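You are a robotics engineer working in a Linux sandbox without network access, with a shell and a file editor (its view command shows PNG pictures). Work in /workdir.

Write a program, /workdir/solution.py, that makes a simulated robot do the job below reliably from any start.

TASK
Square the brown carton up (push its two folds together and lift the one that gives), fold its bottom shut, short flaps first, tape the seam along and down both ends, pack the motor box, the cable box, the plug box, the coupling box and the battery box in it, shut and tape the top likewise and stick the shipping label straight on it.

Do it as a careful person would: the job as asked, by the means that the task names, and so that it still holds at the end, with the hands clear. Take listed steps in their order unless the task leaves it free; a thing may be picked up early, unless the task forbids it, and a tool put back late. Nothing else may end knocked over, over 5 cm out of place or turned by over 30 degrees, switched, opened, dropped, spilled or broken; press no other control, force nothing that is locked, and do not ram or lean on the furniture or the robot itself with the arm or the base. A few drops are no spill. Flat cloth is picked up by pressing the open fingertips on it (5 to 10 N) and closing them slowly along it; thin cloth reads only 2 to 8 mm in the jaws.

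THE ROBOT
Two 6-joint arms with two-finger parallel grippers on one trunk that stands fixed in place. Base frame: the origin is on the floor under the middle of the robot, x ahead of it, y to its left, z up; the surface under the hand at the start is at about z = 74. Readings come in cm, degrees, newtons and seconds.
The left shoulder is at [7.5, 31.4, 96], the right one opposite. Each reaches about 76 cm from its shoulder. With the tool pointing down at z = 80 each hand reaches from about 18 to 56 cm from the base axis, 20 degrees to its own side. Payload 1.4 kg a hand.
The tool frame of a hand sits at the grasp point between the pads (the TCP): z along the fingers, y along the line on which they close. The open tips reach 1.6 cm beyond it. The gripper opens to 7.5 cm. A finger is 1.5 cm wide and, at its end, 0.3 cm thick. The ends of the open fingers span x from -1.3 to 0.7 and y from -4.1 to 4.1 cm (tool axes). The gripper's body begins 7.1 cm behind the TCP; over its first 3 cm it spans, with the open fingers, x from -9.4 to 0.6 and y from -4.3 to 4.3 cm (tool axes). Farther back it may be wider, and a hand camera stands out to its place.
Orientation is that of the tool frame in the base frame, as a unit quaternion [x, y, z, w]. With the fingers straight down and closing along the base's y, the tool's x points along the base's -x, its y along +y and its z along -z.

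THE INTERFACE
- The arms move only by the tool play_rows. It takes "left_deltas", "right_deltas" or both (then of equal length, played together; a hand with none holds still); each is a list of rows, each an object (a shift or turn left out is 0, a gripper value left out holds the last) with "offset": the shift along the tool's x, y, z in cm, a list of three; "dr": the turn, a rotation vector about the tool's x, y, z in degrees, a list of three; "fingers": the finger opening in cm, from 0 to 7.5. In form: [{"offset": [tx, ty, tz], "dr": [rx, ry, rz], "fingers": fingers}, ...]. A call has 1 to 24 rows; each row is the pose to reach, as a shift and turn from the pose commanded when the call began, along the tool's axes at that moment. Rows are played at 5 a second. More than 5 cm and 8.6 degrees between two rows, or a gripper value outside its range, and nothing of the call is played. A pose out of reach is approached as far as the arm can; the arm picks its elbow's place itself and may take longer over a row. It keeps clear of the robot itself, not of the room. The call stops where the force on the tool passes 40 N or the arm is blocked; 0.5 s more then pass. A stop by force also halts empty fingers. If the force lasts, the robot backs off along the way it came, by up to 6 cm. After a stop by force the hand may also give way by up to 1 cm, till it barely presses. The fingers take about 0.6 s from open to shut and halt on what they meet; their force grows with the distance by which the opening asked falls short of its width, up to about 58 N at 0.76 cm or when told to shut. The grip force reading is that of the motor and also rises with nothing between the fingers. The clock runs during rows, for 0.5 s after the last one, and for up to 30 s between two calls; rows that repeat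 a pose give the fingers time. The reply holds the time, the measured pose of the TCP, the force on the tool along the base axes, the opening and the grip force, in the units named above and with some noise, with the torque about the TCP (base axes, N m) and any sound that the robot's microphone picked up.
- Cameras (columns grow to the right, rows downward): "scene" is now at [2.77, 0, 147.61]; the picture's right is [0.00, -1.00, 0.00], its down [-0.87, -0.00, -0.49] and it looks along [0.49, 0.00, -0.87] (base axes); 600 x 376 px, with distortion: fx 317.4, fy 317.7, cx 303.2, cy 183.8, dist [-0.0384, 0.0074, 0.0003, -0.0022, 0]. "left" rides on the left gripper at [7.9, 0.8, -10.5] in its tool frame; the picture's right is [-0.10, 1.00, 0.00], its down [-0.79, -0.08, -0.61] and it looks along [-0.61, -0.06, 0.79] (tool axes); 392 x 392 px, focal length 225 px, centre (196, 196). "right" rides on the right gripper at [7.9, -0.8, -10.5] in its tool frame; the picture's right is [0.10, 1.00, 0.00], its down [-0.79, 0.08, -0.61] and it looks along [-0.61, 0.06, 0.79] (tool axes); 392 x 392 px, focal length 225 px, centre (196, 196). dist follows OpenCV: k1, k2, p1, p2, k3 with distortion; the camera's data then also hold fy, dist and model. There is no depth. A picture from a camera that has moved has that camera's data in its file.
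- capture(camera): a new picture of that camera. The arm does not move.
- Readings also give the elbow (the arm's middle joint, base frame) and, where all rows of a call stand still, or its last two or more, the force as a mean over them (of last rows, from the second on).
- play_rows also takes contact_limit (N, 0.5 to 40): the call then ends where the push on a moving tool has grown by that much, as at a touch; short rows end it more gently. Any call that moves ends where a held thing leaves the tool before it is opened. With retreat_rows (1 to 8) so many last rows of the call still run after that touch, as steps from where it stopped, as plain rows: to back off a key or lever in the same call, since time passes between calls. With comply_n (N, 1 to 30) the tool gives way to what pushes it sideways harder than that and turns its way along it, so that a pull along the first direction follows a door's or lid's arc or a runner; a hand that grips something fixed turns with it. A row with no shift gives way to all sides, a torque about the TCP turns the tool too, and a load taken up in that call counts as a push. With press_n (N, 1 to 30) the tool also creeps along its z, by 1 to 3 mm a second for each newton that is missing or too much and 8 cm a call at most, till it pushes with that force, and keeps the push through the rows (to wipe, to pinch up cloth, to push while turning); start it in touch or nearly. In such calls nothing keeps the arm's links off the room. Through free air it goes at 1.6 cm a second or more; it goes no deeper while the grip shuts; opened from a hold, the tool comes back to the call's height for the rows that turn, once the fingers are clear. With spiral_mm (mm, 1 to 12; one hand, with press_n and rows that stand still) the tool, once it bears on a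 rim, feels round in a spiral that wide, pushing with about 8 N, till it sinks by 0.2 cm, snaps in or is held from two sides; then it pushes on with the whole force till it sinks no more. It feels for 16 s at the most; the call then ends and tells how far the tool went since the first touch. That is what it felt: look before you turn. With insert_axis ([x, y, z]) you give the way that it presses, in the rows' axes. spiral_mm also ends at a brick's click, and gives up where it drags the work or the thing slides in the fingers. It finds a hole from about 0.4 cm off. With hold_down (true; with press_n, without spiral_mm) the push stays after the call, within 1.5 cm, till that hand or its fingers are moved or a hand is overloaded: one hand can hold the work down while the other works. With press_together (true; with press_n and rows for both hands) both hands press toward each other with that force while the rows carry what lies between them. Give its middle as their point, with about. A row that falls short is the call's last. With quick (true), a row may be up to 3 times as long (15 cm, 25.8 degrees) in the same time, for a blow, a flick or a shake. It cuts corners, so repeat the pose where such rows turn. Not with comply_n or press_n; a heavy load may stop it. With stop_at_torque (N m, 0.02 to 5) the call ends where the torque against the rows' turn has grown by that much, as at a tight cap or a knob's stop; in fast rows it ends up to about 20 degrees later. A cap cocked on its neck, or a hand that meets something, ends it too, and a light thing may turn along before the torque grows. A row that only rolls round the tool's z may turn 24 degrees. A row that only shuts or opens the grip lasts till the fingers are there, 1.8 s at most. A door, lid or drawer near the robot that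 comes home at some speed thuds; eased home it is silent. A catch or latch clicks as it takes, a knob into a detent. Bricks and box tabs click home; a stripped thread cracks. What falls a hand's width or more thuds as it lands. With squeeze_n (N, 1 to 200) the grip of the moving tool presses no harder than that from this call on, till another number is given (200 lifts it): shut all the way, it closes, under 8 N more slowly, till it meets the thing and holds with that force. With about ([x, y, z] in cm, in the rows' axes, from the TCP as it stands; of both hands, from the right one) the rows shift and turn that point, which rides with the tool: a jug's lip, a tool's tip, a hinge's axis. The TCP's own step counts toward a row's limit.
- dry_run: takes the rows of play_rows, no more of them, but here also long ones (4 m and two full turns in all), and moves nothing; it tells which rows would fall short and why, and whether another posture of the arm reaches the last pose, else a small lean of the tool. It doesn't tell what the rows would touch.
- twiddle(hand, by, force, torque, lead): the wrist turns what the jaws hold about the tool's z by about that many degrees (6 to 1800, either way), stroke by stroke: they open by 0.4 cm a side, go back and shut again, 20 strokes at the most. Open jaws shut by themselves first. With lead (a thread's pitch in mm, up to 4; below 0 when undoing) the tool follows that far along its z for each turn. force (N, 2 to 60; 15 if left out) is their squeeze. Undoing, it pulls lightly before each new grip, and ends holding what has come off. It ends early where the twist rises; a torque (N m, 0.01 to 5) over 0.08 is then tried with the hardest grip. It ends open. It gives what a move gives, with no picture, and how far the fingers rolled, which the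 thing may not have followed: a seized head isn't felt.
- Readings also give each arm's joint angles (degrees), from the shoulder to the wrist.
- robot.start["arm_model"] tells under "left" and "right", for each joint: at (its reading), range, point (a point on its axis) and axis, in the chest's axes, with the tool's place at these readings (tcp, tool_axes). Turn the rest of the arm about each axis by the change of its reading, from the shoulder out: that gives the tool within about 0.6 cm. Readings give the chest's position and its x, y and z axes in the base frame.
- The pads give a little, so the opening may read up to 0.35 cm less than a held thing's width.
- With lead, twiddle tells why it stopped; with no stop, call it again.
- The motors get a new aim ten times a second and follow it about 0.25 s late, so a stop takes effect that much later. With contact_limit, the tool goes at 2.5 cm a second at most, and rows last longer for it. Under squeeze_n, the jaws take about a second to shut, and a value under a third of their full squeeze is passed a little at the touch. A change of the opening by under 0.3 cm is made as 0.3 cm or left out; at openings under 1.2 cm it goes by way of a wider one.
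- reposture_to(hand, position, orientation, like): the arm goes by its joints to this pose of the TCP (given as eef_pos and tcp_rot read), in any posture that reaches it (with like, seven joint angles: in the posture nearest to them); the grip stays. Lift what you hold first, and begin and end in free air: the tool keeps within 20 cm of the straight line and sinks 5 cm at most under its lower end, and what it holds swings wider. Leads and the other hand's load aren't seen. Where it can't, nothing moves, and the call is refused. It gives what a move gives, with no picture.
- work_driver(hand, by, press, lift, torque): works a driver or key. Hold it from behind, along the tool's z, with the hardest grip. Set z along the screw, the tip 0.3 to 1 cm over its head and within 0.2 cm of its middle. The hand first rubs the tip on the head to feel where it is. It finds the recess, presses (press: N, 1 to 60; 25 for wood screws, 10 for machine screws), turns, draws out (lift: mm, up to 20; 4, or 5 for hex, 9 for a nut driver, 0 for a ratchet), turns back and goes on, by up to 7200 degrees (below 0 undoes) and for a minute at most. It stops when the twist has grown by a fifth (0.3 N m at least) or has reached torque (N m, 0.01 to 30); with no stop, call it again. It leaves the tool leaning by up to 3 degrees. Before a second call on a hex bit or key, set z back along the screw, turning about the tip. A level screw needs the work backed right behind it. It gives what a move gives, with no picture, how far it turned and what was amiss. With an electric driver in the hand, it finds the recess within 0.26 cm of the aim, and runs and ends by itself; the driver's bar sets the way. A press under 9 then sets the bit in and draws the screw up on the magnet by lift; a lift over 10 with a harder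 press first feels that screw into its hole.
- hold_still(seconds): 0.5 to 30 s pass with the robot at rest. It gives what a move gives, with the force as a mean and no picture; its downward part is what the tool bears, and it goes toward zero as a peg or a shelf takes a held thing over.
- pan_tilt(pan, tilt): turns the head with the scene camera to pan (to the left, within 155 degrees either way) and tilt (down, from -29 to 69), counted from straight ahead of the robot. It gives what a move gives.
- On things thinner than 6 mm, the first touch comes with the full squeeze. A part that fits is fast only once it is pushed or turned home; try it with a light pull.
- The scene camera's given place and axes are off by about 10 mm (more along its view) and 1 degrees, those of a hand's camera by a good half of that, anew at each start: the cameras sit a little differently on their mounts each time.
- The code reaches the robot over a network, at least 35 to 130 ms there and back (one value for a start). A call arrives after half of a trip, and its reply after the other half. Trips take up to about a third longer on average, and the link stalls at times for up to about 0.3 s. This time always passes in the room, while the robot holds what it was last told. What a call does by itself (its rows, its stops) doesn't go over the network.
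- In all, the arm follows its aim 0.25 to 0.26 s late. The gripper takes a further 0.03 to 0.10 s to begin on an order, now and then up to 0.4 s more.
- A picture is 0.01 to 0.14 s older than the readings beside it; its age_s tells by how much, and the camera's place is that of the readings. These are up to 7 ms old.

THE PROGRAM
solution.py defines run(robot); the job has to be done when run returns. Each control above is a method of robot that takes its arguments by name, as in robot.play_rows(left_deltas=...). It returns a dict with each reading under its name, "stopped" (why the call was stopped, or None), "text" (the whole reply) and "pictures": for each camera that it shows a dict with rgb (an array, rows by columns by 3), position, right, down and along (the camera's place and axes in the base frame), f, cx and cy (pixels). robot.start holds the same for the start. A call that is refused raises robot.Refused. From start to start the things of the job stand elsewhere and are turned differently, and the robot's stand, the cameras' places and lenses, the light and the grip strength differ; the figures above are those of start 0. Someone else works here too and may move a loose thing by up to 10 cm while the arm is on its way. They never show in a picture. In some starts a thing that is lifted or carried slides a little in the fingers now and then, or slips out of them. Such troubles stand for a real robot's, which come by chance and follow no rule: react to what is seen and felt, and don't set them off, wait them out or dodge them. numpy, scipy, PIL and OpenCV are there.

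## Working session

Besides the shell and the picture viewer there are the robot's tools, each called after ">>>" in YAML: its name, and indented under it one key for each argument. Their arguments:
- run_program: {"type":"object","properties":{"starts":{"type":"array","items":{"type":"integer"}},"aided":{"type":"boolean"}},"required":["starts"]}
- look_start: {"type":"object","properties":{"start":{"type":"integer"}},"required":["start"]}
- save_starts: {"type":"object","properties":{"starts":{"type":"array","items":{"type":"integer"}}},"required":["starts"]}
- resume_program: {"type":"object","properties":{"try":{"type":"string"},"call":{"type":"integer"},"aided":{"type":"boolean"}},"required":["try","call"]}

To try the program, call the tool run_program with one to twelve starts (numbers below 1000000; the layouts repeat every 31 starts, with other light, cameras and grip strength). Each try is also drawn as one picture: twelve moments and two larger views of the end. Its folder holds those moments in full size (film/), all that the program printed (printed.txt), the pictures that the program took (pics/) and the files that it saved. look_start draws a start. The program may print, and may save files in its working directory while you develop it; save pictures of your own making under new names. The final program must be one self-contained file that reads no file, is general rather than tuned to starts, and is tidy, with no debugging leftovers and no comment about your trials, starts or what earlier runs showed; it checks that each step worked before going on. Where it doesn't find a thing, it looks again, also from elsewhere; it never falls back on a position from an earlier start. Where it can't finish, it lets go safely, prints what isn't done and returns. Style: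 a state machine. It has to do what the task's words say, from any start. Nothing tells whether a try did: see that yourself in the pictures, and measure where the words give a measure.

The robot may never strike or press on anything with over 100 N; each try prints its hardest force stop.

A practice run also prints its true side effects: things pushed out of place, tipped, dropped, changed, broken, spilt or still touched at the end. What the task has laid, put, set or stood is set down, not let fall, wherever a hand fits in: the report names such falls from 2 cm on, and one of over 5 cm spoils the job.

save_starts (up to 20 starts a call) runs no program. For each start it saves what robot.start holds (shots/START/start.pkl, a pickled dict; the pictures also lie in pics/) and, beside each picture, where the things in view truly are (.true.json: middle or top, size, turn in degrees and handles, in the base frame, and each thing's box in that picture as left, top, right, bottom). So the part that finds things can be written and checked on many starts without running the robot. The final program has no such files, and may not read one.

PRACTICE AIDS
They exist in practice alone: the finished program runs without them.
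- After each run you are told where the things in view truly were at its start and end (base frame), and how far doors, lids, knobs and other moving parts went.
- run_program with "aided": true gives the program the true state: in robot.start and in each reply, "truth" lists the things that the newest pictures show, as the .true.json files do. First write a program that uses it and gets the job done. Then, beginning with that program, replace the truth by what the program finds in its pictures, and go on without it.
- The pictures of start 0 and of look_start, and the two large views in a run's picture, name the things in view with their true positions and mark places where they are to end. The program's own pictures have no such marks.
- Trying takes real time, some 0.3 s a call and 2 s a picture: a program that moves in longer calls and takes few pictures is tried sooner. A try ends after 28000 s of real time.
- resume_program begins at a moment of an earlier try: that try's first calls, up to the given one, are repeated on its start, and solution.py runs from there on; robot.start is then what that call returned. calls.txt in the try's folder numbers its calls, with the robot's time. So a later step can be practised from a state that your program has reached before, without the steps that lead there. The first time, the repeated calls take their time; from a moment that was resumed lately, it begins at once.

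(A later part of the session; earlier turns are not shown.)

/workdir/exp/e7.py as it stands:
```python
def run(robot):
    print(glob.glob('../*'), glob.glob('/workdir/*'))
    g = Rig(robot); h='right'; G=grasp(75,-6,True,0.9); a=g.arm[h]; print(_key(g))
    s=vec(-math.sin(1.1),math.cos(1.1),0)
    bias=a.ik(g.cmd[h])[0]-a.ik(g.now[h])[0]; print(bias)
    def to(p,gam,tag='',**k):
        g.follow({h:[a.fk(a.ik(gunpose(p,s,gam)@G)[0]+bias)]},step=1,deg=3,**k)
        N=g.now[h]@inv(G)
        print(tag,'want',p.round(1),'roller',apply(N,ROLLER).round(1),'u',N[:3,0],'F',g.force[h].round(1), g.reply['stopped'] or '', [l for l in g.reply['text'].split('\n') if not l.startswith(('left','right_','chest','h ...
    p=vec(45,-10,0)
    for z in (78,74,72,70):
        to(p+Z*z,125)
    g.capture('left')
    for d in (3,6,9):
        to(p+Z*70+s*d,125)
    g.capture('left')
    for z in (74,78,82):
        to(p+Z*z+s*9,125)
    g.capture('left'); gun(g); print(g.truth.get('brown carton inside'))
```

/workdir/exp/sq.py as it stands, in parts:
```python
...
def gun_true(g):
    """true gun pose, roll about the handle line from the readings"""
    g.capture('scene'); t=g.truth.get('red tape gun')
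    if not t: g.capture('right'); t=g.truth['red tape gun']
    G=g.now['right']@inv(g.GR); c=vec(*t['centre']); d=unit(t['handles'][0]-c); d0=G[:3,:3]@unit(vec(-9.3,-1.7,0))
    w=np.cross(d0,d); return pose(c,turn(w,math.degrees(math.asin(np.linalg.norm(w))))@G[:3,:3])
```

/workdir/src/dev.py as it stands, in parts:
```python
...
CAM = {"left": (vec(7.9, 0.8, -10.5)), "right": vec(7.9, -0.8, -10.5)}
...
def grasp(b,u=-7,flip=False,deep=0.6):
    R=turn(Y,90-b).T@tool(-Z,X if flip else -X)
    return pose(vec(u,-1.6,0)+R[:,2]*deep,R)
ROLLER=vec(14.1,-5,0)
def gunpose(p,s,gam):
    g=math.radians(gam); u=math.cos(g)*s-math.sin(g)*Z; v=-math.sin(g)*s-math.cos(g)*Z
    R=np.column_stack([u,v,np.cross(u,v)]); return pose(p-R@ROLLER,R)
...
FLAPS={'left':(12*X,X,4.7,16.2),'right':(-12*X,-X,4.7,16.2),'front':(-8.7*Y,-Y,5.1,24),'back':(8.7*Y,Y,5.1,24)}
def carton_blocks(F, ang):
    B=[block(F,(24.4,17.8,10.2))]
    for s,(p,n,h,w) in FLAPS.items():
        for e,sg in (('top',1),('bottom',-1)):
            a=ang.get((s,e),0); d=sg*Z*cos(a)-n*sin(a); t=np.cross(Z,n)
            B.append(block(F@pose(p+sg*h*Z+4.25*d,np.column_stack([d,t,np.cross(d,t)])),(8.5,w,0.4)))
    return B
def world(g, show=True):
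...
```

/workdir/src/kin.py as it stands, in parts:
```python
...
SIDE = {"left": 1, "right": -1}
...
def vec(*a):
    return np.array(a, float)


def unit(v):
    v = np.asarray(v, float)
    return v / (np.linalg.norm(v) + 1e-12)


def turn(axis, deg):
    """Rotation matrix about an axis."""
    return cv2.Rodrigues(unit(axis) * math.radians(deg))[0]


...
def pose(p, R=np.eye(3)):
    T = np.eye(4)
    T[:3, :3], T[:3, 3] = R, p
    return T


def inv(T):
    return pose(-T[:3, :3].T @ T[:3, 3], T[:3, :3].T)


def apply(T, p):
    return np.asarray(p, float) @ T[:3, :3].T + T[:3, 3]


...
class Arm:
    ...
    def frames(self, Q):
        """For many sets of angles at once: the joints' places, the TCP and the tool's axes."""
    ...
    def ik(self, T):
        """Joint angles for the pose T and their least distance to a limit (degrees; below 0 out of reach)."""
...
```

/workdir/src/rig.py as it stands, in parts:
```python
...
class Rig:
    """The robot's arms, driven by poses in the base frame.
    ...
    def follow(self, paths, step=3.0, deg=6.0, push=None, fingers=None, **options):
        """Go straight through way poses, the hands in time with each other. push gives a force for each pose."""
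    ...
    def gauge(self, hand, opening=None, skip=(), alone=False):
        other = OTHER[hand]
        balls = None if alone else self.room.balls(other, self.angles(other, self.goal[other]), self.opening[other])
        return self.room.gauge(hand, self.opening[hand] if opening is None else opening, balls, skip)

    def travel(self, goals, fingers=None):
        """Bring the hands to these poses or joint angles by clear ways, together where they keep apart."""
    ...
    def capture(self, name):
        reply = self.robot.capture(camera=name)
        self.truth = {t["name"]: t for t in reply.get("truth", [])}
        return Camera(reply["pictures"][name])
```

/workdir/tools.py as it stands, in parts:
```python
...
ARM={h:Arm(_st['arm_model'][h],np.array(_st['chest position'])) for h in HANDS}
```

```bash
cd /workdir; for i in 14 15 16 17 18; do echo "--- e$i"; cat exp/e$i.py; done; cat runs/041_start48/printed.txt | tail -40; ls runs/041_start48 runs/041_start48/pics runs/041_start48/film; cat tools.py lastpics.py mk.sh
```

```text
--- e14
def run(robot):
    g = Rig(robot)
    F=world(g); c=F[:3,3]
    g.follow({h:[pose(SIDE[h]*4*Y)@g.goal[h]] for h in HANDS})
    crease(g,c,F[:3,0]*np.sign(F[1,0]),12.15,92.3,152,((0,90,150),(58,35,15)),r=5.5)
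    F=world(g); yaw(g,F,89); F=world(g); c=F[:3,3]
    crease(g,c,F[:3,1]*np.sign(F[1,1]),8.7,92.7,92,((0,90),(58,35)),r=6.5,f=4,extra=4)
    F=world(g)
--- e15
def run(robot):
    g = Rig(robot)
    F=world(g); yaw(g,F,56,(43,0)); F=world(g); c=F[:3,3]
    crease(g,c,F[:3,1]*np.sign(F[1,1]),8.7,92.7,92,((0,90),(60,35)),r=7,f=4.5,extra=4,psi={'left':40,'right':0})
    F=world(g)
    take_gun(g); F=world(g); c=F[:3,3]; s=-F[:3,0]*np.sign(F[0,0]); h='right'
    top=vec(c[0],c[1],92.9)
    G=lambda ds,dz,gam: gunpose(top+s*ds+Z*dz,s,gam)@g.GR
    g.travel({h:G(-17,-3,92)}); state(g,'pre',[h]); gun(g); print(apply(g.now[h]@inv(g.GR),NONE))
    g.settle([h]); state(g,'pre',[h]); gun(g); print(apply(g.now[h]@inv(g.GR),NONE))
    L=lambda z: tip(top+s*7+Z*z,tool(-s*cos(55)-Z*sin(55),-Z))
    g.travel({'left':L(8)},{'left':7.5}); g.follow({'left':[L(4),L(0.1),L(0)]},step=1,push={'left':[NONE,-8*Z,-14*Z]}); state(g,'hold'); carton(g); g.capture('left')
--- e16
def run(robot):
    g = Rig(robot)
    F=world(g); c=F[:3,3]; s=-F[:3,0]*np.sign(F[0,0]); h='right'
    top=vec(c[0],c[1],92.9); S=pose(top,np.column_stack([s,np.cross(Z,s),Z]))
    GR=inv(gun_true(g))@g.now[h]; print(gap(GR,g.GR),rotvec(g.GR[:3,:3].T@GR[:3,:3])); hold_gun(g,GR)
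    G=lambda ds,dz,gam: gunpose(top+s*ds+Z*dz,s,gam)@g.GR
    def go(*steps):
        g.follow({h:[G(*x[:3]) for x in steps]},step=1,deg=3,push={h:[s*x[3]+Z*x[4] for x in steps]})
        print(steps[-1],'roller',apply(inv(S),g.tip(h)),'true',apply(inv(S)@gun_true(g),ROLLER),'F',g.force[h]@S[:3,:3],g.reply.get('heard'))
    g.follow({'left':[g.goal['left']]},push={'left':-20*Z})
    go((-15,-4.5,92,0,0));go((-13.6,-4.5,92,0,0),(-13.5,-4.5,92,5,0)); 
    go((-13.5,-1.5,92,5,2)); 
    go((-13.5,0.5,92,5,2)); go((-13.0,1.8,94,4,2)); go((-11.5,1.8,96,2,0),(-11.5,1.25,96,2,-7)); carton(g); g.capture('left')
    go((-8,1.25,100,2,-8)); go((-4,1.25,100,2,-8)); carton(g); g.capture('left'); print([k for k in g.truth if 'carton' not in k])
--- e17
def run(robot):
    g = Rig(robot); h='right'
    F=world(g); c=F[:3,3]; s=-F[:3,0]*np.sign(F[0,0]); n=np.cross(s,Z)
    top=vec(c[0],c[1],92.9); S=pose(top,np.column_stack([s,np.cross(Z,s),Z]))
    G=lambda ds,dz,gam: gunpose(top+s*ds+Z*dz,s,gam)@g.GR
    def go(*steps):
        g.follow({h:[G(*x[:3]) for x in steps]},step=1,deg=3,push={h:[s*x[3]+Z*x[4] for x in steps]}); hd=g.reply.get('heard')
        T=inv(S)@gun_true(g)
        print(steps[-1],'roller',apply(inv(S),g.tip(h)),'true',apply(T,ROLLER),'%.0f'%math.degrees(math.atan2(-T[2,0],T[0,0])),'F',g.force[h]@S[:3,:3],hd)
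    go((11,1.25,148,0,-6))
    go((12.3,1.25,150,0,-5)); go((13.3,0.6,150,-1,-3),(13.5,-1,150,-2,-1)); go((13.5,-1,150,-6,0)); go((13.5,-4,150,-6,-1)); go((13.5,-7,150,-6,-1)); carton(g)
    for a in ((13.5,-7,140,0,0),(14.5,-7,130,0,0),(15.5,-7,120,0,0),(17,-7,120,0,0),(19,-7,120,0,0)): go(a)
    g.follow({'left':[up(g.goal['left'],5)]},push={'left':NONE})
    g.room.things['carton']=carton_blocks(F,{(k,'bottom'):90 for k in FLAPS})
    g.travel({'left':PARK}); g.travel({h:vec(-10,10,90,10,90,0)}); noise(g); g.capture('scene')
    r=look_pose(g,'left',top+12*s-4*Z,-s-0.6*Z,20)
    g.travel({'left':r[0]},{'left':7.5}); g.capture('left')
    g.travel({'left':PARK}); r=look_pose(g,'right',top-12*s-4*Z,s-0.9*Z,22,low=100); print(r)
--- e18
def run(robot):
    g = Rig(robot); h='right'
    F=world(g); c=F[:3,3]; s=-F[:3,0]*np.sign(F[0,0]); n=np.cross(s,Z)
    top=vec(c[0],c[1],92.9); S=pose(top,np.column_stack([s,np.cross(Z,s),Z]))
    G=lambda ds,dz,gam: gunpose(top+s*ds+Z*dz,s,gam)@g.GR
    for a in ((19,-5,100),(22,0,95),(22,6,92)):
        g.follow({h:[G(*a)]},step=1,push={h:NONE}); print(a,g.reply.get('heard')); g.capture('scene')
    g.follow({'left':[up(g.goal['left'],5)]},push={'left':NONE})
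    g.room.things['carton']=carton_blocks(F,{(k,'bottom'):90 for k in FLAPS})
    g.travel({'left':PARK}); g.travel({h:vec(-10,10,90,10,90,0)}); g.capture('scene')
    r=look_pose(g,'left',top+12*s-4*Z,-s-0.6*Z,20)
    if r: g.travel({'left':r[0]},{'left':7.5}); g.capture('left')
    for pan in (70,-70): robot.pan_tilt(pan=pan,tilt=69); g.capture('scene')
     front [37.6, -7.4, 87.6] yaw -34.0 tilt 90; in [42.4, -0.3, 92.1] -34.0; bw=92 lw=88 bbf=90 fbf=90 lbf=92 ftf=2 ltf=-0
(11, 1.25, 148, 0, -6) roller [10.55  0.22  0.91] true [10.66 -0.33  1.2 ] 149 F [-0.33 -0.22  2.5 ] rip
(12.3, 1.25, 150, 0, -5) roller [11.96  0.13  0.92] true [12.09 -0.49  1.24] 151 F [-4.24  6.31 -1.7 ] None
(13.5, -1, 150, -2, -1) roller [13.13 -0.   -1.43] true [13.64 -0.66 -1.3 ] 150 F [ 0.61 -0.91 -0.6 ] None
(13.5, -1, 150, -6, 0) roller [12.3   0.65 -0.94] true [12.99  0.02 -0.98] 151 F [ 2.63  0.2  -1.9 ] None
(13.5, -4, 150, -6, -1) roller [12.02  1.04 -3.83] true [12.64  0.45 -3.76] 152 F [ 3.47 -0.68 -0.3 ] None
(13.5, -7, 150, -6, -1) roller [12.04  1.02 -6.93] true [12.65  0.29 -6.88] 152 F [ 3.78 -0.96  0.4 ] None
     front [38.7, -9.5, 87.6] yaw -28.0 tilt 90; in [42.7, -1.8, 92.1] -28.0; bw=92 lw=88 bbf=90 fbf=90 lbf=92 ftf=1 ltf=-0
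(13.5, -7, 140, 0, 0) roller [13.46 -0.36 -6.58] true [13.9  -1.02 -6.58] 141 F [ 3.61 -4.68 -6.1 ] None
(14.5, -7, 130, 0, 0) roller [14.32 -0.43 -6.71] true [14.83 -0.94 -6.75] 131 F [-0.01  1.44 -9.8 ] None
(15.5, -7, 120, 0, 0) roller [15.4  -0.59 -6.71] true [15.98 -1.01 -6.89] 120 F [ 0.44  0.42 -8.3 ] None
(17, -7, 120, 0, 0) roller [17.13 -0.46 -7.05] true [17.27 -1.06 -7.1 ] 120 F [-4.55  6.23 -6.5 ] snap
(19, -7, 120, 0, 0) roller [19.13 -0.42 -7.03] true [19.29 -1.02 -7.1 ] 120 F [-4.02  6.34 -6.1 ] None
None
runs/041_start48:
calls.txt
film
film.png
log2.pkl
pics
printed.txt
solution.py

runs/041_start48/film:
00_183s.png
01_186s.png
02_190s.png
03_192s.png
04_194s.png
05_195s.png
06_197s.png
07_198s.png
08_201s.png
09_202s.png
10_216s.png
11_225s.png

runs/041_start48/pics:
159_scene.json
159_scene.png
161_scene.json
161_scene.png
163_scene.json
163_scene.png
165_scene.json
165_scene.png
167_scene.json
167_scene.png
169_scene.json
169_scene.png
171_scene.json
171_scene.png
172_scene.json
172_scene.png
174_scene.json
174_scene.png
176_scene.json
176_scene.png
178_scene.json
178_scene.png
180_scene.json
180_scene.png
182_scene.json
182_scene.png
189_scene.json
189_scene.png
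191_left.json
191_left.png
import json, numpy as np, cv2, pickle, glob
exec(open('/workdir/src/kin.py').read()); exec(open('/workdir/src/plan.py').read()); exec(open('/workdir/src/rig.py').read())
np.set_printoptions(precision=2, suppress=True, linewidth=160)
def load(png):
    d=json.load(open(png[:-4]+'.json')); d['rgb']=cv2.imread(png)[...,::-1]; return Camera(d)
def rect(cam,F,u0,u1,v0,v1,S,grid=1):
    vv,uu=np.mgrid[v1:v0:-1/S,u0:u1:1/S]
    uv=cam.project(apply(F,np.stack([uu,vv,0*uu],-1))).astype(np.float32)
    im=cv2.remap(np.ascontiguousarray(cam.rgb[...,::-1]),uv[...,0],uv[...,1],cv2.INTER_CUBIC)
    if grid:
        for u in np.arange(np.ceil(u0),u1,grid):
            for v in np.arange(np.ceil(v0),v1,grid):
                cv2.circle(im,(int((u-u0)*S),int((v1-v)*S)),2 if u%5==0 and v%5==0 else 1,(0,255,255) if u%5==0 and v%5==0 else (255,0,0),-1)
    return im
_st=pickle.load(open('/workdir/shots/17/start.pkl','rb'))
ARM={h:Arm(_st['arm_model'][h],np.array(_st['chest position'])) for h in HANDS}

import cv2,glob,numpy as np,sys
d=sys.argv[1]; items=[]
for a in sys.argv[2:]:
    cam,i=a.split(':'); f=sorted(glob.glob(f'runs/{d}*/pics/*_{cam}.png'))[int(i)]; im=cv2.imread(f)
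    im=cv2.resize(im[50:290,190:430],(480,480),interpolation=cv2.INTER_CUBIC) if cam=='scene' else cv2.resize(im,(480,480))
    cv2.putText(im,f.split('/')[-1],(4,16),0,0.5,(0,255,255),1); items.append(im)
while len(items)>3 and len(items)%3: items.append(items[0]*0)
cv2.imwrite('view/a.png',np.vstack([np.hstack(items[k:k+3]) for k in range(0,len(items),3)]))
#!/bin/bash
cd /workdir; cat src/kin.py src/plan.py src/rig.py src/dev.py "$@" > solution.py
```

View /workdir/start0/pics/000_scene.png

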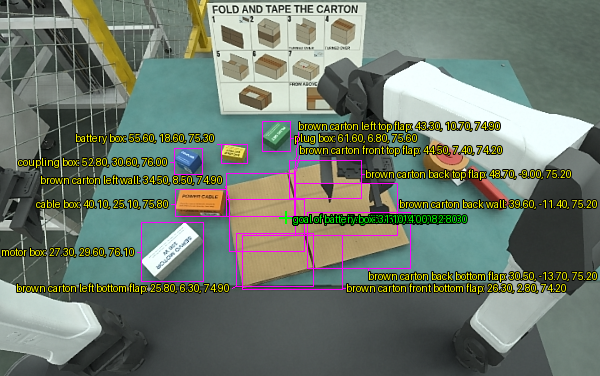

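```bash
cd /workdir; python3 -c "
import cv2,numpy as np
a=cv2.imread('runs/041_start48/pics/191_left.png'); b=cv2.imread('runs/041_start48/pics/189_scene.png')[100:300,200:400]
cv2.imwrite('view/a.png',np.hstack([cv2.resize(a,(784,784),interpolation=cv2.INTER_CUBIC),cv2.resize(b,(784,784),interpolation=cv2.INTER_CUBIC)]))
print(cv2.imread('runs/041_start48/film/05_195s.png').shape)
"; cat runs/041_start48/calls.txt | tail -70 | cut -c1-200
```

```text
(400, 640, 3)
87 142.7 s play_rows
88 142.8 s capture
89 147.6 s play_rows
90 150.2 s play_rows
91 150.2 s capture
92 150.3 s capture
93 151.3 s play_rows
94 152.4 s play_rows
95 152.5 s capture
96 153.9 s play_rows
97 153.9 s capture
98 155.3 s play_rows
99 155.4 s capture
100 156.4 s play_rows
101 156.4 s capture
102 157.4 s play_rows
103 157.5 s capture
104 159.2 s play_rows
105 159.3 s capture
106 159.4 s capture
107 159.4 s capture
108 161.0 s play_rows
109 161.1 s capture
110 162.7 s play_rows
111 162.7 s capture
112 167.3 s play_rows
113 167.4 s capture
114 171.2 s play_rows
115 171.2 s capture
116 173.8 s play_rows
117 173.9 s capture
118 176.3 s play_rows
119 176.3 s capture
120 176.4 s capture
121 182.4 s play_rows
122 183.2 s play_rows
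123 185.5 s play_rows
124 185.6 s capture
125 189.0 s play_rows
126 189.1 s capture
127 190.1 s play_rows
128 190.1 s capture
129 191.5 s play_rows
130 191.5 s capture
131 192.5 s play_rows
132 192.6 s capture
133 193.8 s play_rows
134 193.8 s capture
135 195.0 s play_rows
136 195.1 s capture
137 195.2 s capture
138 196.5 s play_rows
139 196.6 s capture
140 198.0 s play_rows
141 198.0 s capture
142 199.4 s play_rows
143 199.5 s capture
144 200.4 s play_rows
145 200.5 s capture
146 201.5 s play_rows
147 201.6 s capture
148 203.3 s play_rows
149 208.7 s play_rows
150 209.5 s play_rows
151 215.6 s play_rows
152 216.4 s play_rows
153 216.4 s capture
154 220.9 s play_rows
155 220.9 s capture
156 224.9 s play_rows
```

View /workdir/view/a.png

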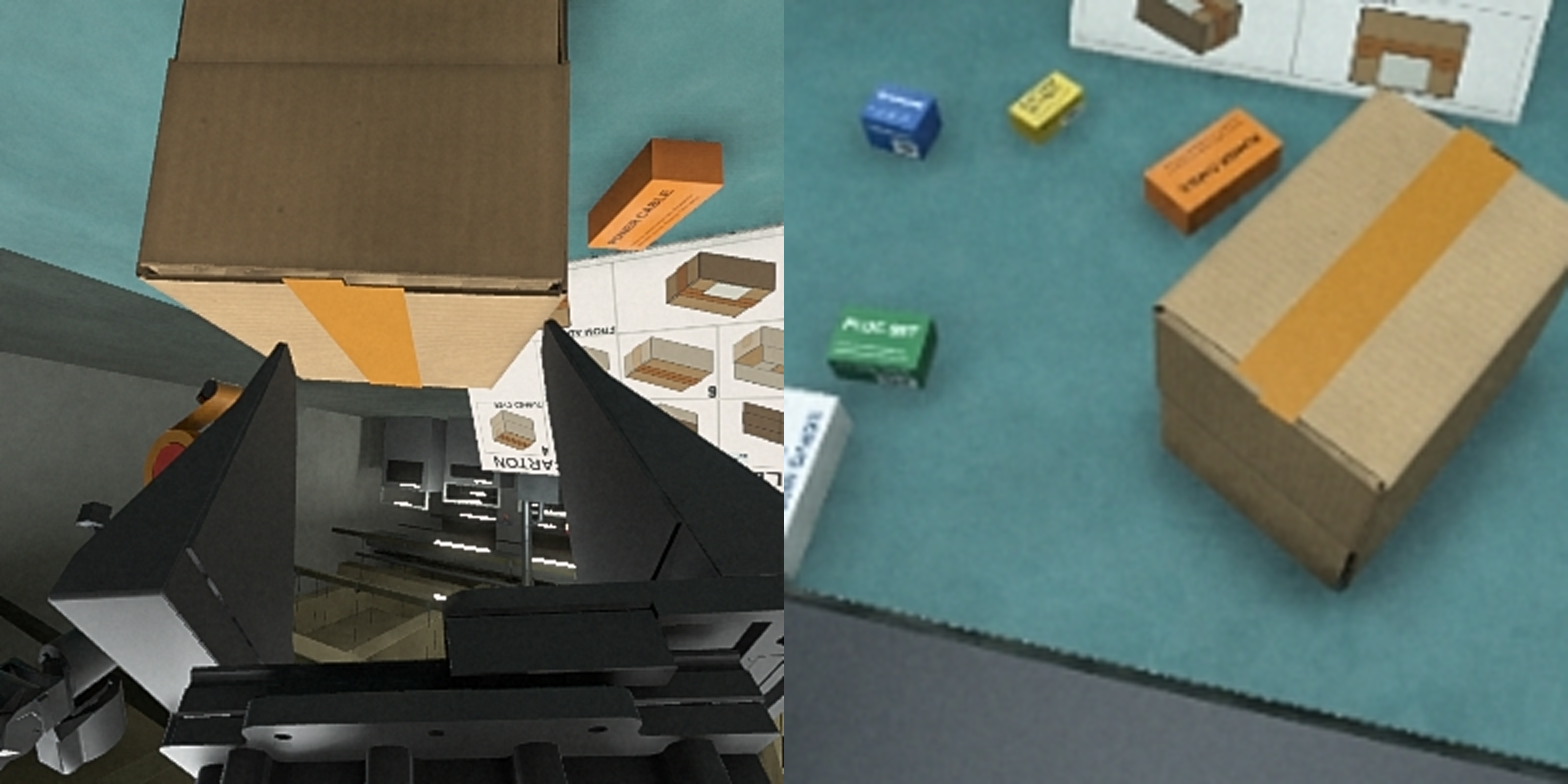

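View /workdir/runs/041_start48/film.png

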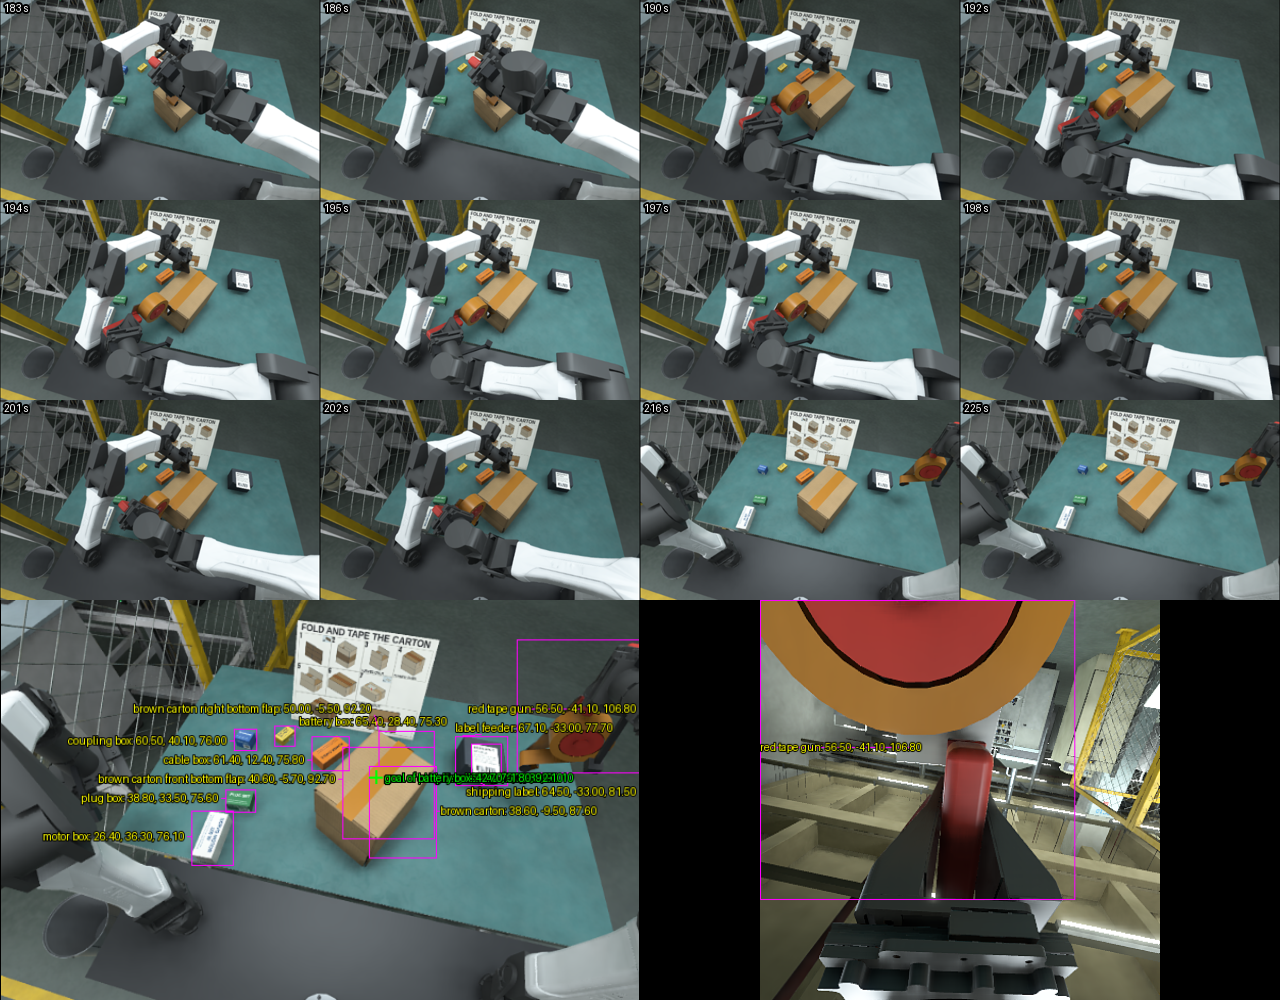

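```bash
cd /workdir; for r in 036 037 038 039 040; do echo "== $r"; cut -c1-170 runs/${r}_start48/printed.txt | grep -v front | tail -22; done; grep -l "gunpose" exp/*.py
```

```text
== 036
(-13.5, -4, 92, 5, 0) roller [-11.73   0.11  -4.48] F [-10.64  -5.51  -1.2 ] open 2.19
   >> {"right joints allow a turn about the tool's z of": [120.0, -110.0]}
['motor box', 'cable box', 'plug box', 'shipping label', 'red tape gun']
(-13.5, -1.5, 92, 5, 2) roller [-11.73  -0.21  -1.33] F [-3.59  0.47 -9.2 ] open 2.19
   >> {"right joints allow a turn about the tool's z of": [120.0, -110.0], 'heard': 'rip'}
(-12.3, 1.25, 98, 3, -6) roller [-11.67   0.79  -0.4 ] F [-7.68 -3.99  0.7 ] open 2.19
   >> {"right joints allow a turn about the tool's z of": [130.0, -100.0], 'heard': 'rip'}
(-8, 1.25, 102, 3, -8) roller [-11.07   3.65  -3.53] F [-12.63  -6.49  -1.7 ] open 2.19
   >> {"right joints allow a turn about the tool's z of": [140.0, -100.0]}
(-3, 1.25, 102, 3, -8) roller [-9.99  4.24 -2.45] F [-16.41  -6.27  -1.3 ] open 2.2
   >> {"right joints allow a turn about the tool's z of": [130.0, -100.0]}
['motor box', 'plug box', 'coupling box', 'battery box', 'shipping label', 'red tape gun']
== 037
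(np.float64(0.046988288383460634), np.float64(5.022765421791605)) [-0.75  2.28  4.41]
(-15, -4.5, 92, 0, 0) roller [-15.37  -0.28  -4.83] true [-15.44  -0.16  -4.89] F [-8.1  -6.94 -1.8 ] None
(-13.5, -4.5, 92, 5, 0) roller [-13.06  -0.01  -4.82] true [-13.75   0.05  -4.99] F [-12.57  -6.58  -1.8 ] rip
(-13.5, -1.5, 92, 5, 2) roller [-13.07  -0.43  -1.65] true [-13.63  -0.33  -1.76] F [-2.71  2.39 -8.1 ] rip
(-13.5, 0.5, 92, 5, 2) roller [-12.39  -0.88   1.43] true [-12.78  -1.07   1.49] F [ 2.44  4.43 -8.5 ] None
(-13.0, 1.8, 94, 4, 2) roller [-7.62 -0.15  2.36] true [-7.8  -0.42  2.14] F [-0.25  0.55 -8.3 ] None
(-11.5, 1.25, 96, 2, -7) roller [-8.58  0.33  1.02] true [-8.67 -0.    1.19] F [-4.71 -3.92  6.6 ] rip
(-8, 1.25, 100, 2, -8) roller [-6.2   0.17  0.91] true [-6.35  0.07  1.13] F [-4.88 -4.03  7.4 ] rip
(-4, 1.25, 100, 2, -8) roller [-2.52  0.07  0.91] true [-2.73 -0.25  1.12] F [-4.31 -2.55  7.  ] rip
['motor box', 'plug box', 'shipping label', 'red tape gun']
== 038
(4, 1.25, 105, 0.5, -8) roller [4.52 0.2  0.98] true [ 4.43 -0.2   1.2 ] F [-1.79 -4.84  6.  ] rip, rip
(10, 1.25, 112, 0, -8) roller [9.2  0.5  0.96] true [9.18 0.05 1.18] F [-1.2   0.52  6.2 ] rip
(13.5, -1, 132, -1, -2) roller [13.36  0.67 -2.25] true [13.63  0.12 -2.16] F [ 0.44  0.06 -0.1 ] rip
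(13.5, -4, 140, -3, -2) roller [13.08  0.58 -5.07] true [13.76  0.09 -5.11] F [ 1.31 -0.32  0.6 ] None
(13.5, -7.5, 140, -3, -2) roller [13.08  0.51 -8.28] true [13.7  -0.05 -8.28] F [ 2.91 -0.2  -0.6 ] None
(13.7, -7.5, 130, 0, -2) roller [14.13 -0.17 -8.14] true [14.54 -0.73 -8.23] F [ 2.19 -6.25 -4.7 ] None
(13.7, -7.5, 120, 0, -2) roller [15.51 -0.69 -7.53] true [16.12 -1.24 -7.57] F [ 4.29 -2.77 -2.6 ] None
(13.7, -7.5, 110, 0, -2) roller [16.5  -1.8  -6.29] true [17.17 -2.3  -6.31] F [ 5.38 -3.84 -2.4 ] None
(13.7, -7.5, 100, 0, -2) roller [17.01 -2.41 -4.91] true [17.76 -3.   -4.81] F [ 5.67 -1.23  0.1 ] None
== 039
(19, -5, 100) None
   ! None ['right hand out of reach, approached as far as the arm can']
(22, 0, 95) None
   ! None ['right hand out of reach, approached as far as the arm can']
(22, 6, 92) None
== 040
dry every row is in reach
dry right hand would fall short: row 3 (row 3: the arm would meet the robot's body; short by 0.5 cm and 2.0 degrees; no clear posture reaches the last pose from here; it 
(11, 1.25, 148, 0, -6) roller [10.57  0.24  0.91] true [10.65 -0.23  1.22] 149 F [-0.08 -0.78  2.8 ] rip
(13.5, -1, 150, -1, -1) roller [13.37  0.31 -1.56] true [13.51 -0.37 -1.38] 150 F [ 0.08  0.06 -1.4 ] None
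(13.5, -4, 150, -3, -2) roller [13.07  0.41 -4.79] true [13.63 -0.28 -4.71] 150 F [ 1.7  -0.91 -0.4 ] None
(13.5, -7.5, 150, -3, -2) roller [13.13  0.44 -8.25] true [13.66 -0.09 -8.29] 149 F [ 2.2  -1.29 -0.8 ] None
(13.5, -7.5, 143, -2, -2) roller [13.09  0.19 -7.7 ] true [13.65 -0.53 -7.81] 143 F [ 6.18 -5.6  -5.8 ] None
(13.5, -7.5, 136, -2, -2) roller [13.11  0.23 -8.05] true [13.63 -0.43 -8.13] 137 F [ 4.69 -6.25 -4.3 ] None
(13.5, -7.5, 129, -2, -2) roller [13.79 -0.04 -7.62] true [14.52 -0.54 -7.72] 129 F [ 5.92 -3.61 -3.5 ] None
(13.5, -7.5, 122, -2, -2) roller [14.54 -0.87 -7.04] true [15.3  -1.4  -7.04] 121 F [ 6.17 -3.08 -1.9 ] None
snap
exp/e15.py
exp/e16.py
exp/e17.py
exp/e18.py
exp/e6.py
exp/e7.py
```

```bash
cd /workdir; ls view; ls runs; cat exp/e4.py exp/e5.py | head -50
```

```text
a.png
b.png
002_start1
003_start0
004_start1
005_start1
006_start17
007_start17
008_start17
009_start17
010_start17
011_start17
012_start17
013_start17
013_start3
013_start9
014_start17
015_start17
016_start17
017_start17
018_start17
019_start17
020_start17
021_start48
022_start48
023_start48
024_start48
025_start48
026_start48
027_start48
028_start48
029_start48
030_start48
031_start48
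032_start48
033_start48
034_start48
035_start48
036_start48
037_start48
038_start48
039_start48
040_start48
041_start48
def run(robot):
    g = Rig(robot)
    C = pose(vec(39,8.5,74))
    RL = tool(vec(0,-math.sin(0.6),-math.cos(0.6)), -X); RR = tool(vec(0,math.sin(0.6),-math.cos(0.6)), -X)
    L = lambda y,z,R=RL: C@tip(vec(0,y,z),R)
    Rr = lambda y,z,R=RR: C@tip(vec(0,y,z),R)
    g.rows({h:[g.cmd[h]]*2 for h in HANDS},{'left':0,'right':0})
    goto(g,left=L(14.5,10),right=Rr(-31.5,10)); state(g)
    for z in (2,0.5,0,-0.5,-1):
        g.follow({'left':[L(14.5,z)],'right':[Rr(-31.5,z)]}); state(g,z)
    carton(g)
    for d in (1,2,3,4):
        g.follow({'left':[L(14.5-d,-0.5)],'right':[Rr(-31.5+d,-0.5)]}); state(g,d)
    carton(g)
    for a in (5,10,15,20,30,45,60,75,90):
        r=math.radians(a)
        g.follow({'left':[L(10.5,-0.5)],'right':[Rr(-12-15.5*math.cos(r),15.5*math.sin(r)-0.5)]},step=1); state(g,a)
        carton(g)
def run(robot):
    g = Rig(robot)
    state(g); carton(g)
    g.follow({'right':[pose(vec(0,-3,5))@g.cmd['right'],pose(vec(0,-15,10))@g.cmd['right']], 'left':[pose(vec(0,4,3))@g.cmd['left'],pose(vec(0,12,8))@g.cmd['left']]},step=1.5); state(g); carton(g)
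    for k in range(3):
        robot.hold_still(seconds=10); carton(g)
```

```bash
cd /workdir; cat exp/e6.py exp/e7.py | grep -n gunpose; cat >> src/dev.py <<'EOF'
_read=Rig.read
def read(g,reply):
    if 'heard' in reply: g.__dict__.setdefault('sounds',[]).append(reply['heard'])
    return _read(g,reply)
Rig.read=read
def sounds(g):
    s=g.__dict__.get('sounds',[]); g.sounds=[]; return s
def view(g,h,target,normal,dist=25,px=(196,110),n=150000):
    rng=np.random.default_rng(1); arm=g.arm[h]
    Q=rng.uniform(np.maximum(arm.lo+5,(-90,-50,15,-90,10,-150)),np.minimum(arm.hi-5,(90,80,160,90,170,150)),(n,6))
    _,tcp,R=arm.frames(Q); c=tcp+R@CAM[h]; d=target-c; L=np.linalg.norm(d,axis=1); d/=L[:,None]
    al=unit(vec(-0.61,-0.06*SIDE[h],0.79)+(px[1]-196)/225*vec(-0.79,0,-0.61)+(px[0]-196)/225*Y)
    cost=np.degrees(np.arccos(np.clip(((R@al)*d).sum(1),-1,1)))+np.abs(L-dist)*1.5+0.5*np.degrees(np.arccos(np.clip(-d@unit(normal),-1,1)))
    i=np.argsort(cost)[:400]; ok=g.gauge(h)(Q[i]).min((1,2))>2.5
    print('view',cost[i[ok][0]]); return Q[i[ok][0]]
EOF
cat > exp/e19.py <<'EOF'
def run(robot):
    g = Rig(robot); h='right'
    F=world(g); c=F[:3,3]; s=-F[:3,0]*np.sign(F[0,0]); n=np.cross(s,Z)
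    top=vec(c[0],c[1],92.9); S=pose(top,np.column_stack([s,np.cross(Z,s),Z]))
    g.room.things['carton']=carton_blocks(F,{(k,'bottom'):90 for k in FLAPS})
    g.travel({h:view(g,h,top-12*s-3*Z,-s+0.3*Z,25,px=(320,200))}); g.capture(h)
    G=lambda ds,dn,dz,gam: gunpose(top+s*ds+n*dn+Z*dz,s,gam)@g.GR
    def go(*steps):
        g.follow({h:[G(*x[:4]) for x in steps]},step=1,deg=3,push={h:[Z*x[4] for x in steps]}); hd=sounds(g)
        T=inv(S)@gun_true(g)
        print(steps[-1],'true',apply(T,ROLLER),'%.0f'%math.degrees(math.atan2(-T[2,0],T[0,0])),hd)
    first=True
    for a,b,dn,gam in ((-10,-5,5.5,60),(-2,3,5.5,72),(6,10,5.5,84),(-5,-10,-5.5,110),(-1,4,-5.5,110)):
        if first: g.travel({h:G(a,dn,6,gam)}); first=False
        else: g.follow({h:[G(a,dn,6,gam)]})
        go((a,dn,1.25,gam,0),(a,dn,1.25,gam,-6)); go((b,dn,1.25,gam,-6))
        go((b,dn,2.5,gam,0)); go((b,dn,4,gam,0)); go((b,dn,6,gam,0))
    g.travel({h:vec(-10,10,90,10,90,0)}); g.capture('scene'); print(sounds(g))
EOF
./mk.sh exp/sq.py exp/e19.py
```

```text
16:    P=gunpose(vec(48,-8,84),s,125)@grasp(75,-6,True,0.9)
28:        g.follow({h:[a.fk(a.ik(gunpose(p,s,gam)@G)[0]+bias)]},step=1,deg=3,**k)
```

>>> resume_program:
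  try: "runs/041_start48"
  call: 152
  aided: true

```text
start 48: the program crashed; ended at 222 s after 3 calls; force stops 0; side effects: pk gun is still touched; pk gun does not stay where it was left; picture: runs/042_start48/film.png
truly, at the start (base frame, cm): brown carton middle [39.0, 8.5, 74.2], turned -90.0 degrees; motor box middle [26.4, 36.3, 76.1], turned -177.0 degrees; brown carton inside top [34.5, 8.5, 82.8], turned -90.0 degrees; cable box middle [61.4, 12.4, 75.8], turned 146.0 degrees; plug box middle [38.8, 33.5, 75.6], turned -85.0 degrees; coupling box middle [60.5, 40.1, 76.0], turned -95.0 degrees; battery box middle [65.4, 28.4, 75.3], turned -27.0 degrees; shipping label middle [64.5, -33.0, 81.5], turned -90.0 degrees; brown carton back bottom flap middle [29.6, -8.5, 75.2], turned to 0.0 degrees (shut 90.0, open 0.0); brown carton front bottom flap middle [29.6, 8.5, 74.2], turned to 0.0 degrees (shut 90.0, open 0.0); brown carton left bottom flap middle [30.0, 12.0, 74.9], turned to 0.0 degrees (shut 90.0, open 0.0); brown carton back wall middle [39.0, -8.5, 75.2], turned to 178.0 degrees (shut 90.0, open 0.0); brown carton left wall middle [39.0, 12.0, 74.9], turned to 2.0 degrees (shut 90.0, open 0.0); brown carton left top flap middle [48.0, 12.0, 74.9], turned to 0.0 degrees (shut 90.0, open 0.0); brown carton back top flap middle [48.4, -8.5, 75.2], turned to 0.0 degrees (shut 90.0, open 0.0); brown carton front top flap middle [48.4, 8.5, 74.2], turned to 0.0 degrees (shut 90.0, open 0.0)
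truly, at the end (base frame, cm): brown carton middle [38.6, -9.5, 87.6], turned -28.0 degrees; motor box middle [26.4, 36.3, 76.1], turned -177.0 degrees; brown carton inside top [42.7, -1.8, 92.1], turned -28.0 degrees; cable box middle [61.4, 12.4, 75.8], turned 146.0 degrees; plug box middle [38.8, 33.5, 75.6], turned -85.0 degrees; coupling box middle [60.5, 40.1, 76.0], turned -95.0 degrees; battery box middle [65.4, 28.4, 75.3], turned -27.0 degrees; shipping label middle [64.5, -33.0, 81.5], turned -90.0 degrees; red tape gun middle [62.1, -20.4, 104.3], turned -3.0 degrees; brown carton right bottom flap middle [50.0, -5.5, 92.2], turned to 91.3 degrees (shut 90.0, open 0.0); brown carton right wall middle [53.8, -7.6, 87.6], turned to 87.7 degrees (shut 90.0, open 0.0); brown carton front bottom flap middle [40.6, -5.7, 92.7], turned to 90.3 degrees (shut 90.0, open 0.0); brown carton back bottom flap middle [45.3, 1.7, 92.7], turned to 90.3 degrees (shut 90.0, open 0.0); brown carton right top flap middle [53.7, -7.6, 78.7], turned to -0.0 degrees (shut 90.0, open 0.0); brown carton back wall middle [47.3, 5.6, 87.6], turned to 92.3 degrees (shut 90.0, open 0.0); brown carton left bottom flap middle [35.9, 1.5, 92.1], turned to 92.4 degrees (shut 90.0, open 0.0)
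truly, parts that move: brown carton back bottom flap turns from 90 (shut) to 0 (open) degrees: 0 at the start, 0 to 90.3 on the way, 90.3 at the end; brown carton front bottom flap turns from 90 (shut) to 0 (open) degrees: 0 at the start, 0 to 90.3 on the way, 90.3 at the end; brown carton left bottom flap turns from 90 (shut) to 0 (open) degrees: 0 at the start, 0 to 92.5 on the way, 92.4 at the end; brown carton back wall turns from 90 (shut) to 0 (open) degrees: 178 at the start, 92.3 to 178 on the way, 92.3 at the end; brown carton left wall turns from 90 (shut) to 0 (open) degrees: 2 at the start, 2 to 87.7 on the way, 87.7 at the end; brown carton left top flap turns from 90 (shut) to 0 (open) degrees: 0 at the start, 0 to 0 on the way, -0 at the end; brown carton back top flap turns from 90 (shut) to 0 (open) degrees: 0 at the start, 0 to 0 on the way, 0 at the end; brown carton front top flap turns from 90 (shut) to 0 (open) degrees: 0 at the start, 0 to 2 on the way, 0.8 at the end
     front [38.6, -9.5, 87.6] yaw -28.0 tilt 90; in [42.7, -1.8, 92.1] -28.0; fbf=90 rbf=91
view 34.699726280478245
Traceback (most recent call last):
  File "solution.py", line 722, in run
    if first: g.travel({h:G(a,dn,6,gam)}); first=False
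              ~~~~~~~~^^^^^^^^^^^^^^^^^^^
  File "solution.py", line 412, in travel
    goals = {h: g if g.ndim == 1 else self.solve(h, g) for h, g in goals.items()}
                                      ~~~~~~~~~~^^^^^^
  File "solution.py", line 386, in solve
    raise Trouble("the %s hand cannot reach %s" % (hand, T[:3, 3].round()))
<run_path>.Trouble: the right hand cannot reach [ 66.  -6. 114.]
```

```bash
cd /workdir; python3 lastpics.py 042 right:-1; cat s3.py
```

```text
exec(open('tools.py').read()); exec(open('src/dev.py').read())
import itertools
res=[]
for b,phi,cx,cy in itertools.product((60,75,90,105),range(0,121,15),(34,37,40,44,48),(8,4,0,-4,-8)):
    s=vec(-sin(phi),cos(phi),0)*1; s=vec(-sin(phi),-cos(phi),0) if 0 else s
    G=grasp(b,-5.5,True,1.2); out=[];qs=[]
    for top in (92.9,84.3):
        c=vec(cx,cy,top); ms=[]
        for ds,dz,gam in ((-16,-5,92),(-13.3,-5,92),(-12.5,1.3,100),(0,1.3,120),(12,1.3,145),(13.3,-5,145),(14,-5,110)):
            q,m=ARM['right'].ik(gunpose(c+s*ds+Z*dz,s,gam)@G); ms.append(m);qs.append(q)
        out.append(ms)
    res.append((min(map(min,out)),b,phi,cx,cy,np.round(out).astype(int).tolist(),qs))
res.sort(key=lambda r:-r[0])
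for r in res[:14]: print(r[1:-1])
print(np.array(res[0][-1]).round())
for phi in range(0,121,15): print([r[1:-1] for r in res if r[2]==phi][0])
```

View /workdir/view/a.png

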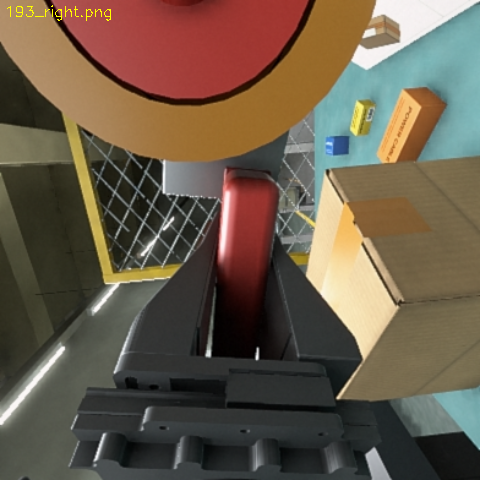

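```bash
cd /workdir; cat > s6.py <<'EOF'
exec(open('tools.py').read()); exec(open('src/dev.py').read())
s=-turn(Z,-28)@X; n=np.cross(s,Z); top=vec(42.7,-1.8,92.9); GR=grasp(75,-5.5,True,1.2)
for dn in (5.5,-5.5):
  for gam in (60,72,84,110):
    print(dn,gam,[[round(ARM['right'].ik(gunpose(top+s*ds+n*dn+Z*dz,s,gam)@GR)[1]) for ds in (-10,-5,0,5,10)] for dz in (1.25,6)])
EOF
python3 s6.py
```

```text
5.5 60 [[-49, 15, 36, 40, 44], [-86, -28, 23, 40, 44]]
5.5 72 [[-14, 29, 43, 47, 53], [-55, 4, 30, 44, 53]]
5.5 84 [[24, 42, 51, 56, 63], [-17, 24, 39, 49, 56]]
5.5 110 [[59, 66, 72, 74, 72], [46, 54, 59, 63, 65]]
-5.5 60 [[17, 23, 26, 29, 34], [-26, 23, 26, 29, 34]]
-5.5 72 [[26, 29, 32, 37, 43], [14, 29, 32, 37, 43]]
-5.5 84 [[32, 36, 41, 46, 54], [32, 36, 41, 46, 54]]
-5.5 110 [[50, 56, 59, 55, 54], [50, 56, 65, 68, 65]]
```

```bash
cd /workdir; python3 - <<'EOF'
s=open('exp/e19.py').read()
s=s.replace("    g.travel({h:view(g,h,top-12*s-3*Z,-s+0.3*Z,25,px=(320,200))}); g.capture(h)\n","")
s=s.replace("((-10,-5,5.5,60),(-2,3,5.5,72),(6,10,5.5,84),(-5,-10,-5.5,110),(-1,4,-5.5,110))","((-9,-5,-5.5,84),(-2,2,-5.5,72),(5,9,-5.5,60),(10,5,5.5,110),(-9,-3,5.5,110))")
s=s.replace("""        go((b,dn,2.5,gam,0)); go((b,dn,4,gam,0)); go((b,dn,6,gam,0))
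""","""        if a==-9 and dn>0:
            for gm in (90,75): go((b,dn,1.25,gm,-4))
            gam=90
        go((b,dn,2.5,gam,0)); go((b,dn,4,gam,0)); go((b,dn,6,gam,0))
""")
open('exp/e19.py','w').write(s)
EOF
./mk.sh exp/sq.py exp/e19.py
```

```text
(no output)
```

>>> resume_program:
  try: "runs/041_start48"
  call: 152
  aided: true

```text
start 48: the program ran to its end; ended at 270 s after 62 calls; force stops 0; side effects: pk gun is still touched; picture: runs/043_start48/film.png
truly, at the start (base frame, cm): brown carton middle [39.0, 8.5, 74.2], turned -90.0 degrees; motor box middle [26.4, 36.3, 76.1], turned -177.0 degrees; brown carton inside top [34.5, 8.5, 82.8], turned -90.0 degrees; cable box middle [61.4, 12.4, 75.8], turned 146.0 degrees; plug box middle [38.8, 33.5, 75.6], turned -85.0 degrees; coupling box middle [60.5, 40.1, 76.0], turned -95.0 degrees; battery box middle [65.4, 28.4, 75.3], turned -27.0 degrees; shipping label middle [64.5, -33.0, 81.5], turned -90.0 degrees; brown carton back bottom flap middle [29.6, -8.5, 75.2], turned to 0.0 degrees (shut 90.0, open 0.0); brown carton front bottom flap middle [29.6, 8.5, 74.2], turned to 0.0 degrees (shut 90.0, open 0.0); brown carton left bottom flap middle [30.0, 12.0, 74.9], turned to 0.0 degrees (shut 90.0, open 0.0); brown carton back wall middle [39.0, -8.5, 75.2], turned to 178.0 degrees (shut 90.0, open 0.0); brown carton left wall middle [39.0, 12.0, 74.9], turned to 2.0 degrees (shut 90.0, open 0.0); brown carton left top flap middle [48.0, 12.0, 74.9], turned to 0.0 degrees (shut 90.0, open 0.0); brown carton back top flap middle [48.4, -8.5, 75.2], turned to 0.0 degrees (shut 90.0, open 0.0); brown carton front top flap middle [48.4, 8.5, 74.2], turned to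 0.0 degrees (shut 90.0, open 0.0)
truly, at the end (base frame, cm): brown carton middle [38.6, -9.5, 87.6], turned -28.0 degrees; motor box middle [26.4, 36.3, 76.1], turned -177.0 degrees; brown carton inside top [42.7, -1.9, 92.1], turned -28.0 degrees; cable box middle [61.4, 12.4, 75.8], turned 146.0 degrees; plug box middle [38.8, 33.5, 75.6], turned -85.0 degrees; coupling box middle [60.5, 40.1, 76.0], turned -95.0 degrees; battery box middle [65.4, 28.4, 75.3], turned -27.0 degrees; shipping label middle [64.5, -33.0, 81.5], turned -90.0 degrees; red tape gun middle [56.6, -41.0, 106.2], turned -122.0 degrees; label feeder middle [67.1, -33.0, 77.7], turned -90.0 degrees; brown carton right bottom flap middle [50.0, -5.5, 92.2], turned to 91.2 degrees (shut 90.0, open 0.0); brown carton front bottom flap middle [40.6, -5.7, 92.7], turned to 90.2 degrees (shut 90.0, open 0.0)
truly, parts that move: brown carton back bottom flap turns from 90 (shut) to 0 (open) degrees: 0 at the start, 0 to 90.3 on the way, 90.2 at the end; brown carton front bottom flap turns from 90 (shut) to 0 (open) degrees: 0 at the start, 0 to 90.3 on the way, 90.2 at the end; brown carton left bottom flap turns from 90 (shut) to 0 (open) degrees: 0 at the start, 0 to 92.4 on the way, 92.4 at the end; brown carton back wall turns from 90 (shut) to 0 (open) degrees: 178 at the start, 92.3 to 178 on the way, 92.3 at the end; brown carton left wall turns from 90 (shut) to 0 (open) degrees: 2 at the start, 2 to 87.7 on the way, 87.7 at the end; brown carton left top flap turns from 90 (shut) to 0 (open) degrees: 0 at the start, 0 to 0 on the way, -0 at the end; brown carton back top flap turns from 90 (shut) to 0 (open) degrees: 0 at the start, 0 to 0 on the way, 0 at the end; brown carton front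 top flap turns from 90 (shut) to 0 (open) degrees: 0 at the start, 0 to 0.9 on the way, 0.9 at the end
     front [38.6, -9.5, 87.6] yaw -28.0 tilt 90; in [42.7, -1.8, 92.1] -28.0; fbf=90 rbf=91
(-9, -5.5, 1.25, 84, -6) true [-9.29  5.28  1.16] 85 []
(-5, -5.5, 1.25, 84, -6) true [-6.76  4.96  1.26] 87 []
(-5, -5.5, 2.5, 84, 0) true [-5.81  5.1   2.46] 85 []
(-5, -5.5, 4, 84, 0) true [-5.95  5.05  4.2 ] 86 []
(-5, -5.5, 6, 84, 0) true [-6.06  4.98  6.16] 86 []
(-2, -5.5, 1.25, 72, -6) true [-1.49  4.99  1.27] 72 []
(2, -5.5, 1.25, 72, -6) true [0.5  4.79 1.24] 75 []
(2, -5.5, 2.5, 72, 0) true [1.33 5.04 2.42] 73 []
(2, -5.5, 4, 72, 0) true [1.11 4.83 3.62] 73 []
(2, -5.5, 6, 72, 0) true [1.13 4.83 5.83] 73 []
(5, -5.5, 1.25, 60, -6) true [5.78 5.07 1.24] 59 []
(9, -5.5, 1.25, 60, -6) true [8.05 5.05 1.12] 62 []
(9, -5.5, 2.5, 60, 0) true [8.43 5.21 1.95] 61 []
(9, -5.5, 4, 60, 0) true [8.23 4.9  3.32] 62 []
(9, -5.5, 6, 60, 0) true [8.44 5.01 5.45] 62 []
(10, 5.5, 1.25, 110, -6) true [10.11 -5.95  1.25] 111 []
(5, 5.5, 1.25, 110, -6) true [ 5.61 -6.36  1.24] 110 []
(5, 5.5, 2.5, 110, 0) true [ 5.39 -6.54  2.34] 110 []
(5, 5.5, 4, 110, 0) true [ 5.18 -7.01  4.36] 111 []
(5, 5.5, 6, 110, 0) true [ 5.18 -7.04  6.66] 111 []
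(-9, 5.5, 1.25, 110, -6) true [-9.19 -6.32  1.25] 111 []
(-3, 5.5, 1.25, 110, -6) true [-4.   -5.77  1.25] 112 []
(-3, 5.5, 1.25, 90, -4) true [-3.83 -6.42  1.25] 92 []
(-3, 5.5, 1.25, 75, -4) true [-3.74 -6.32  1.23] 77 []
(-3, 5.5, 2.5, 90, 0) true [-3.4  -6.22  2.34] 91 []
(-3, 5.5, 4, 90, 0) true [-4.09 -6.44  4.61] 92 []
(-3, 5.5, 6, 90, 0) true [-3.63 -6.35  6.58] 92 []
[]
```

```bash
cd /workdir; python3 lastpics.py 043 scene:-1 scene:-12; python3 - <<'EOF'
import glob,cv2,numpy as np
f=sorted(glob.glob('/workdir/runs/043*/pics/*_scene.png'))
im=cv2.imread(f[-1]); a=cv2.resize(im[60:260,380:600],(880,800),interpolation=cv2.INTER_CUBIC)
b=cv2.resize(im[120:280,260:420],(800,800),interpolation=cv2.INTER_CUBIC)
cv2.imwrite('/workdir/view/a.png',cv2.resize(np.hstack([a,b]),None,fx=0.7,fy=0.7))
EOF
```

```text
(no output)
```

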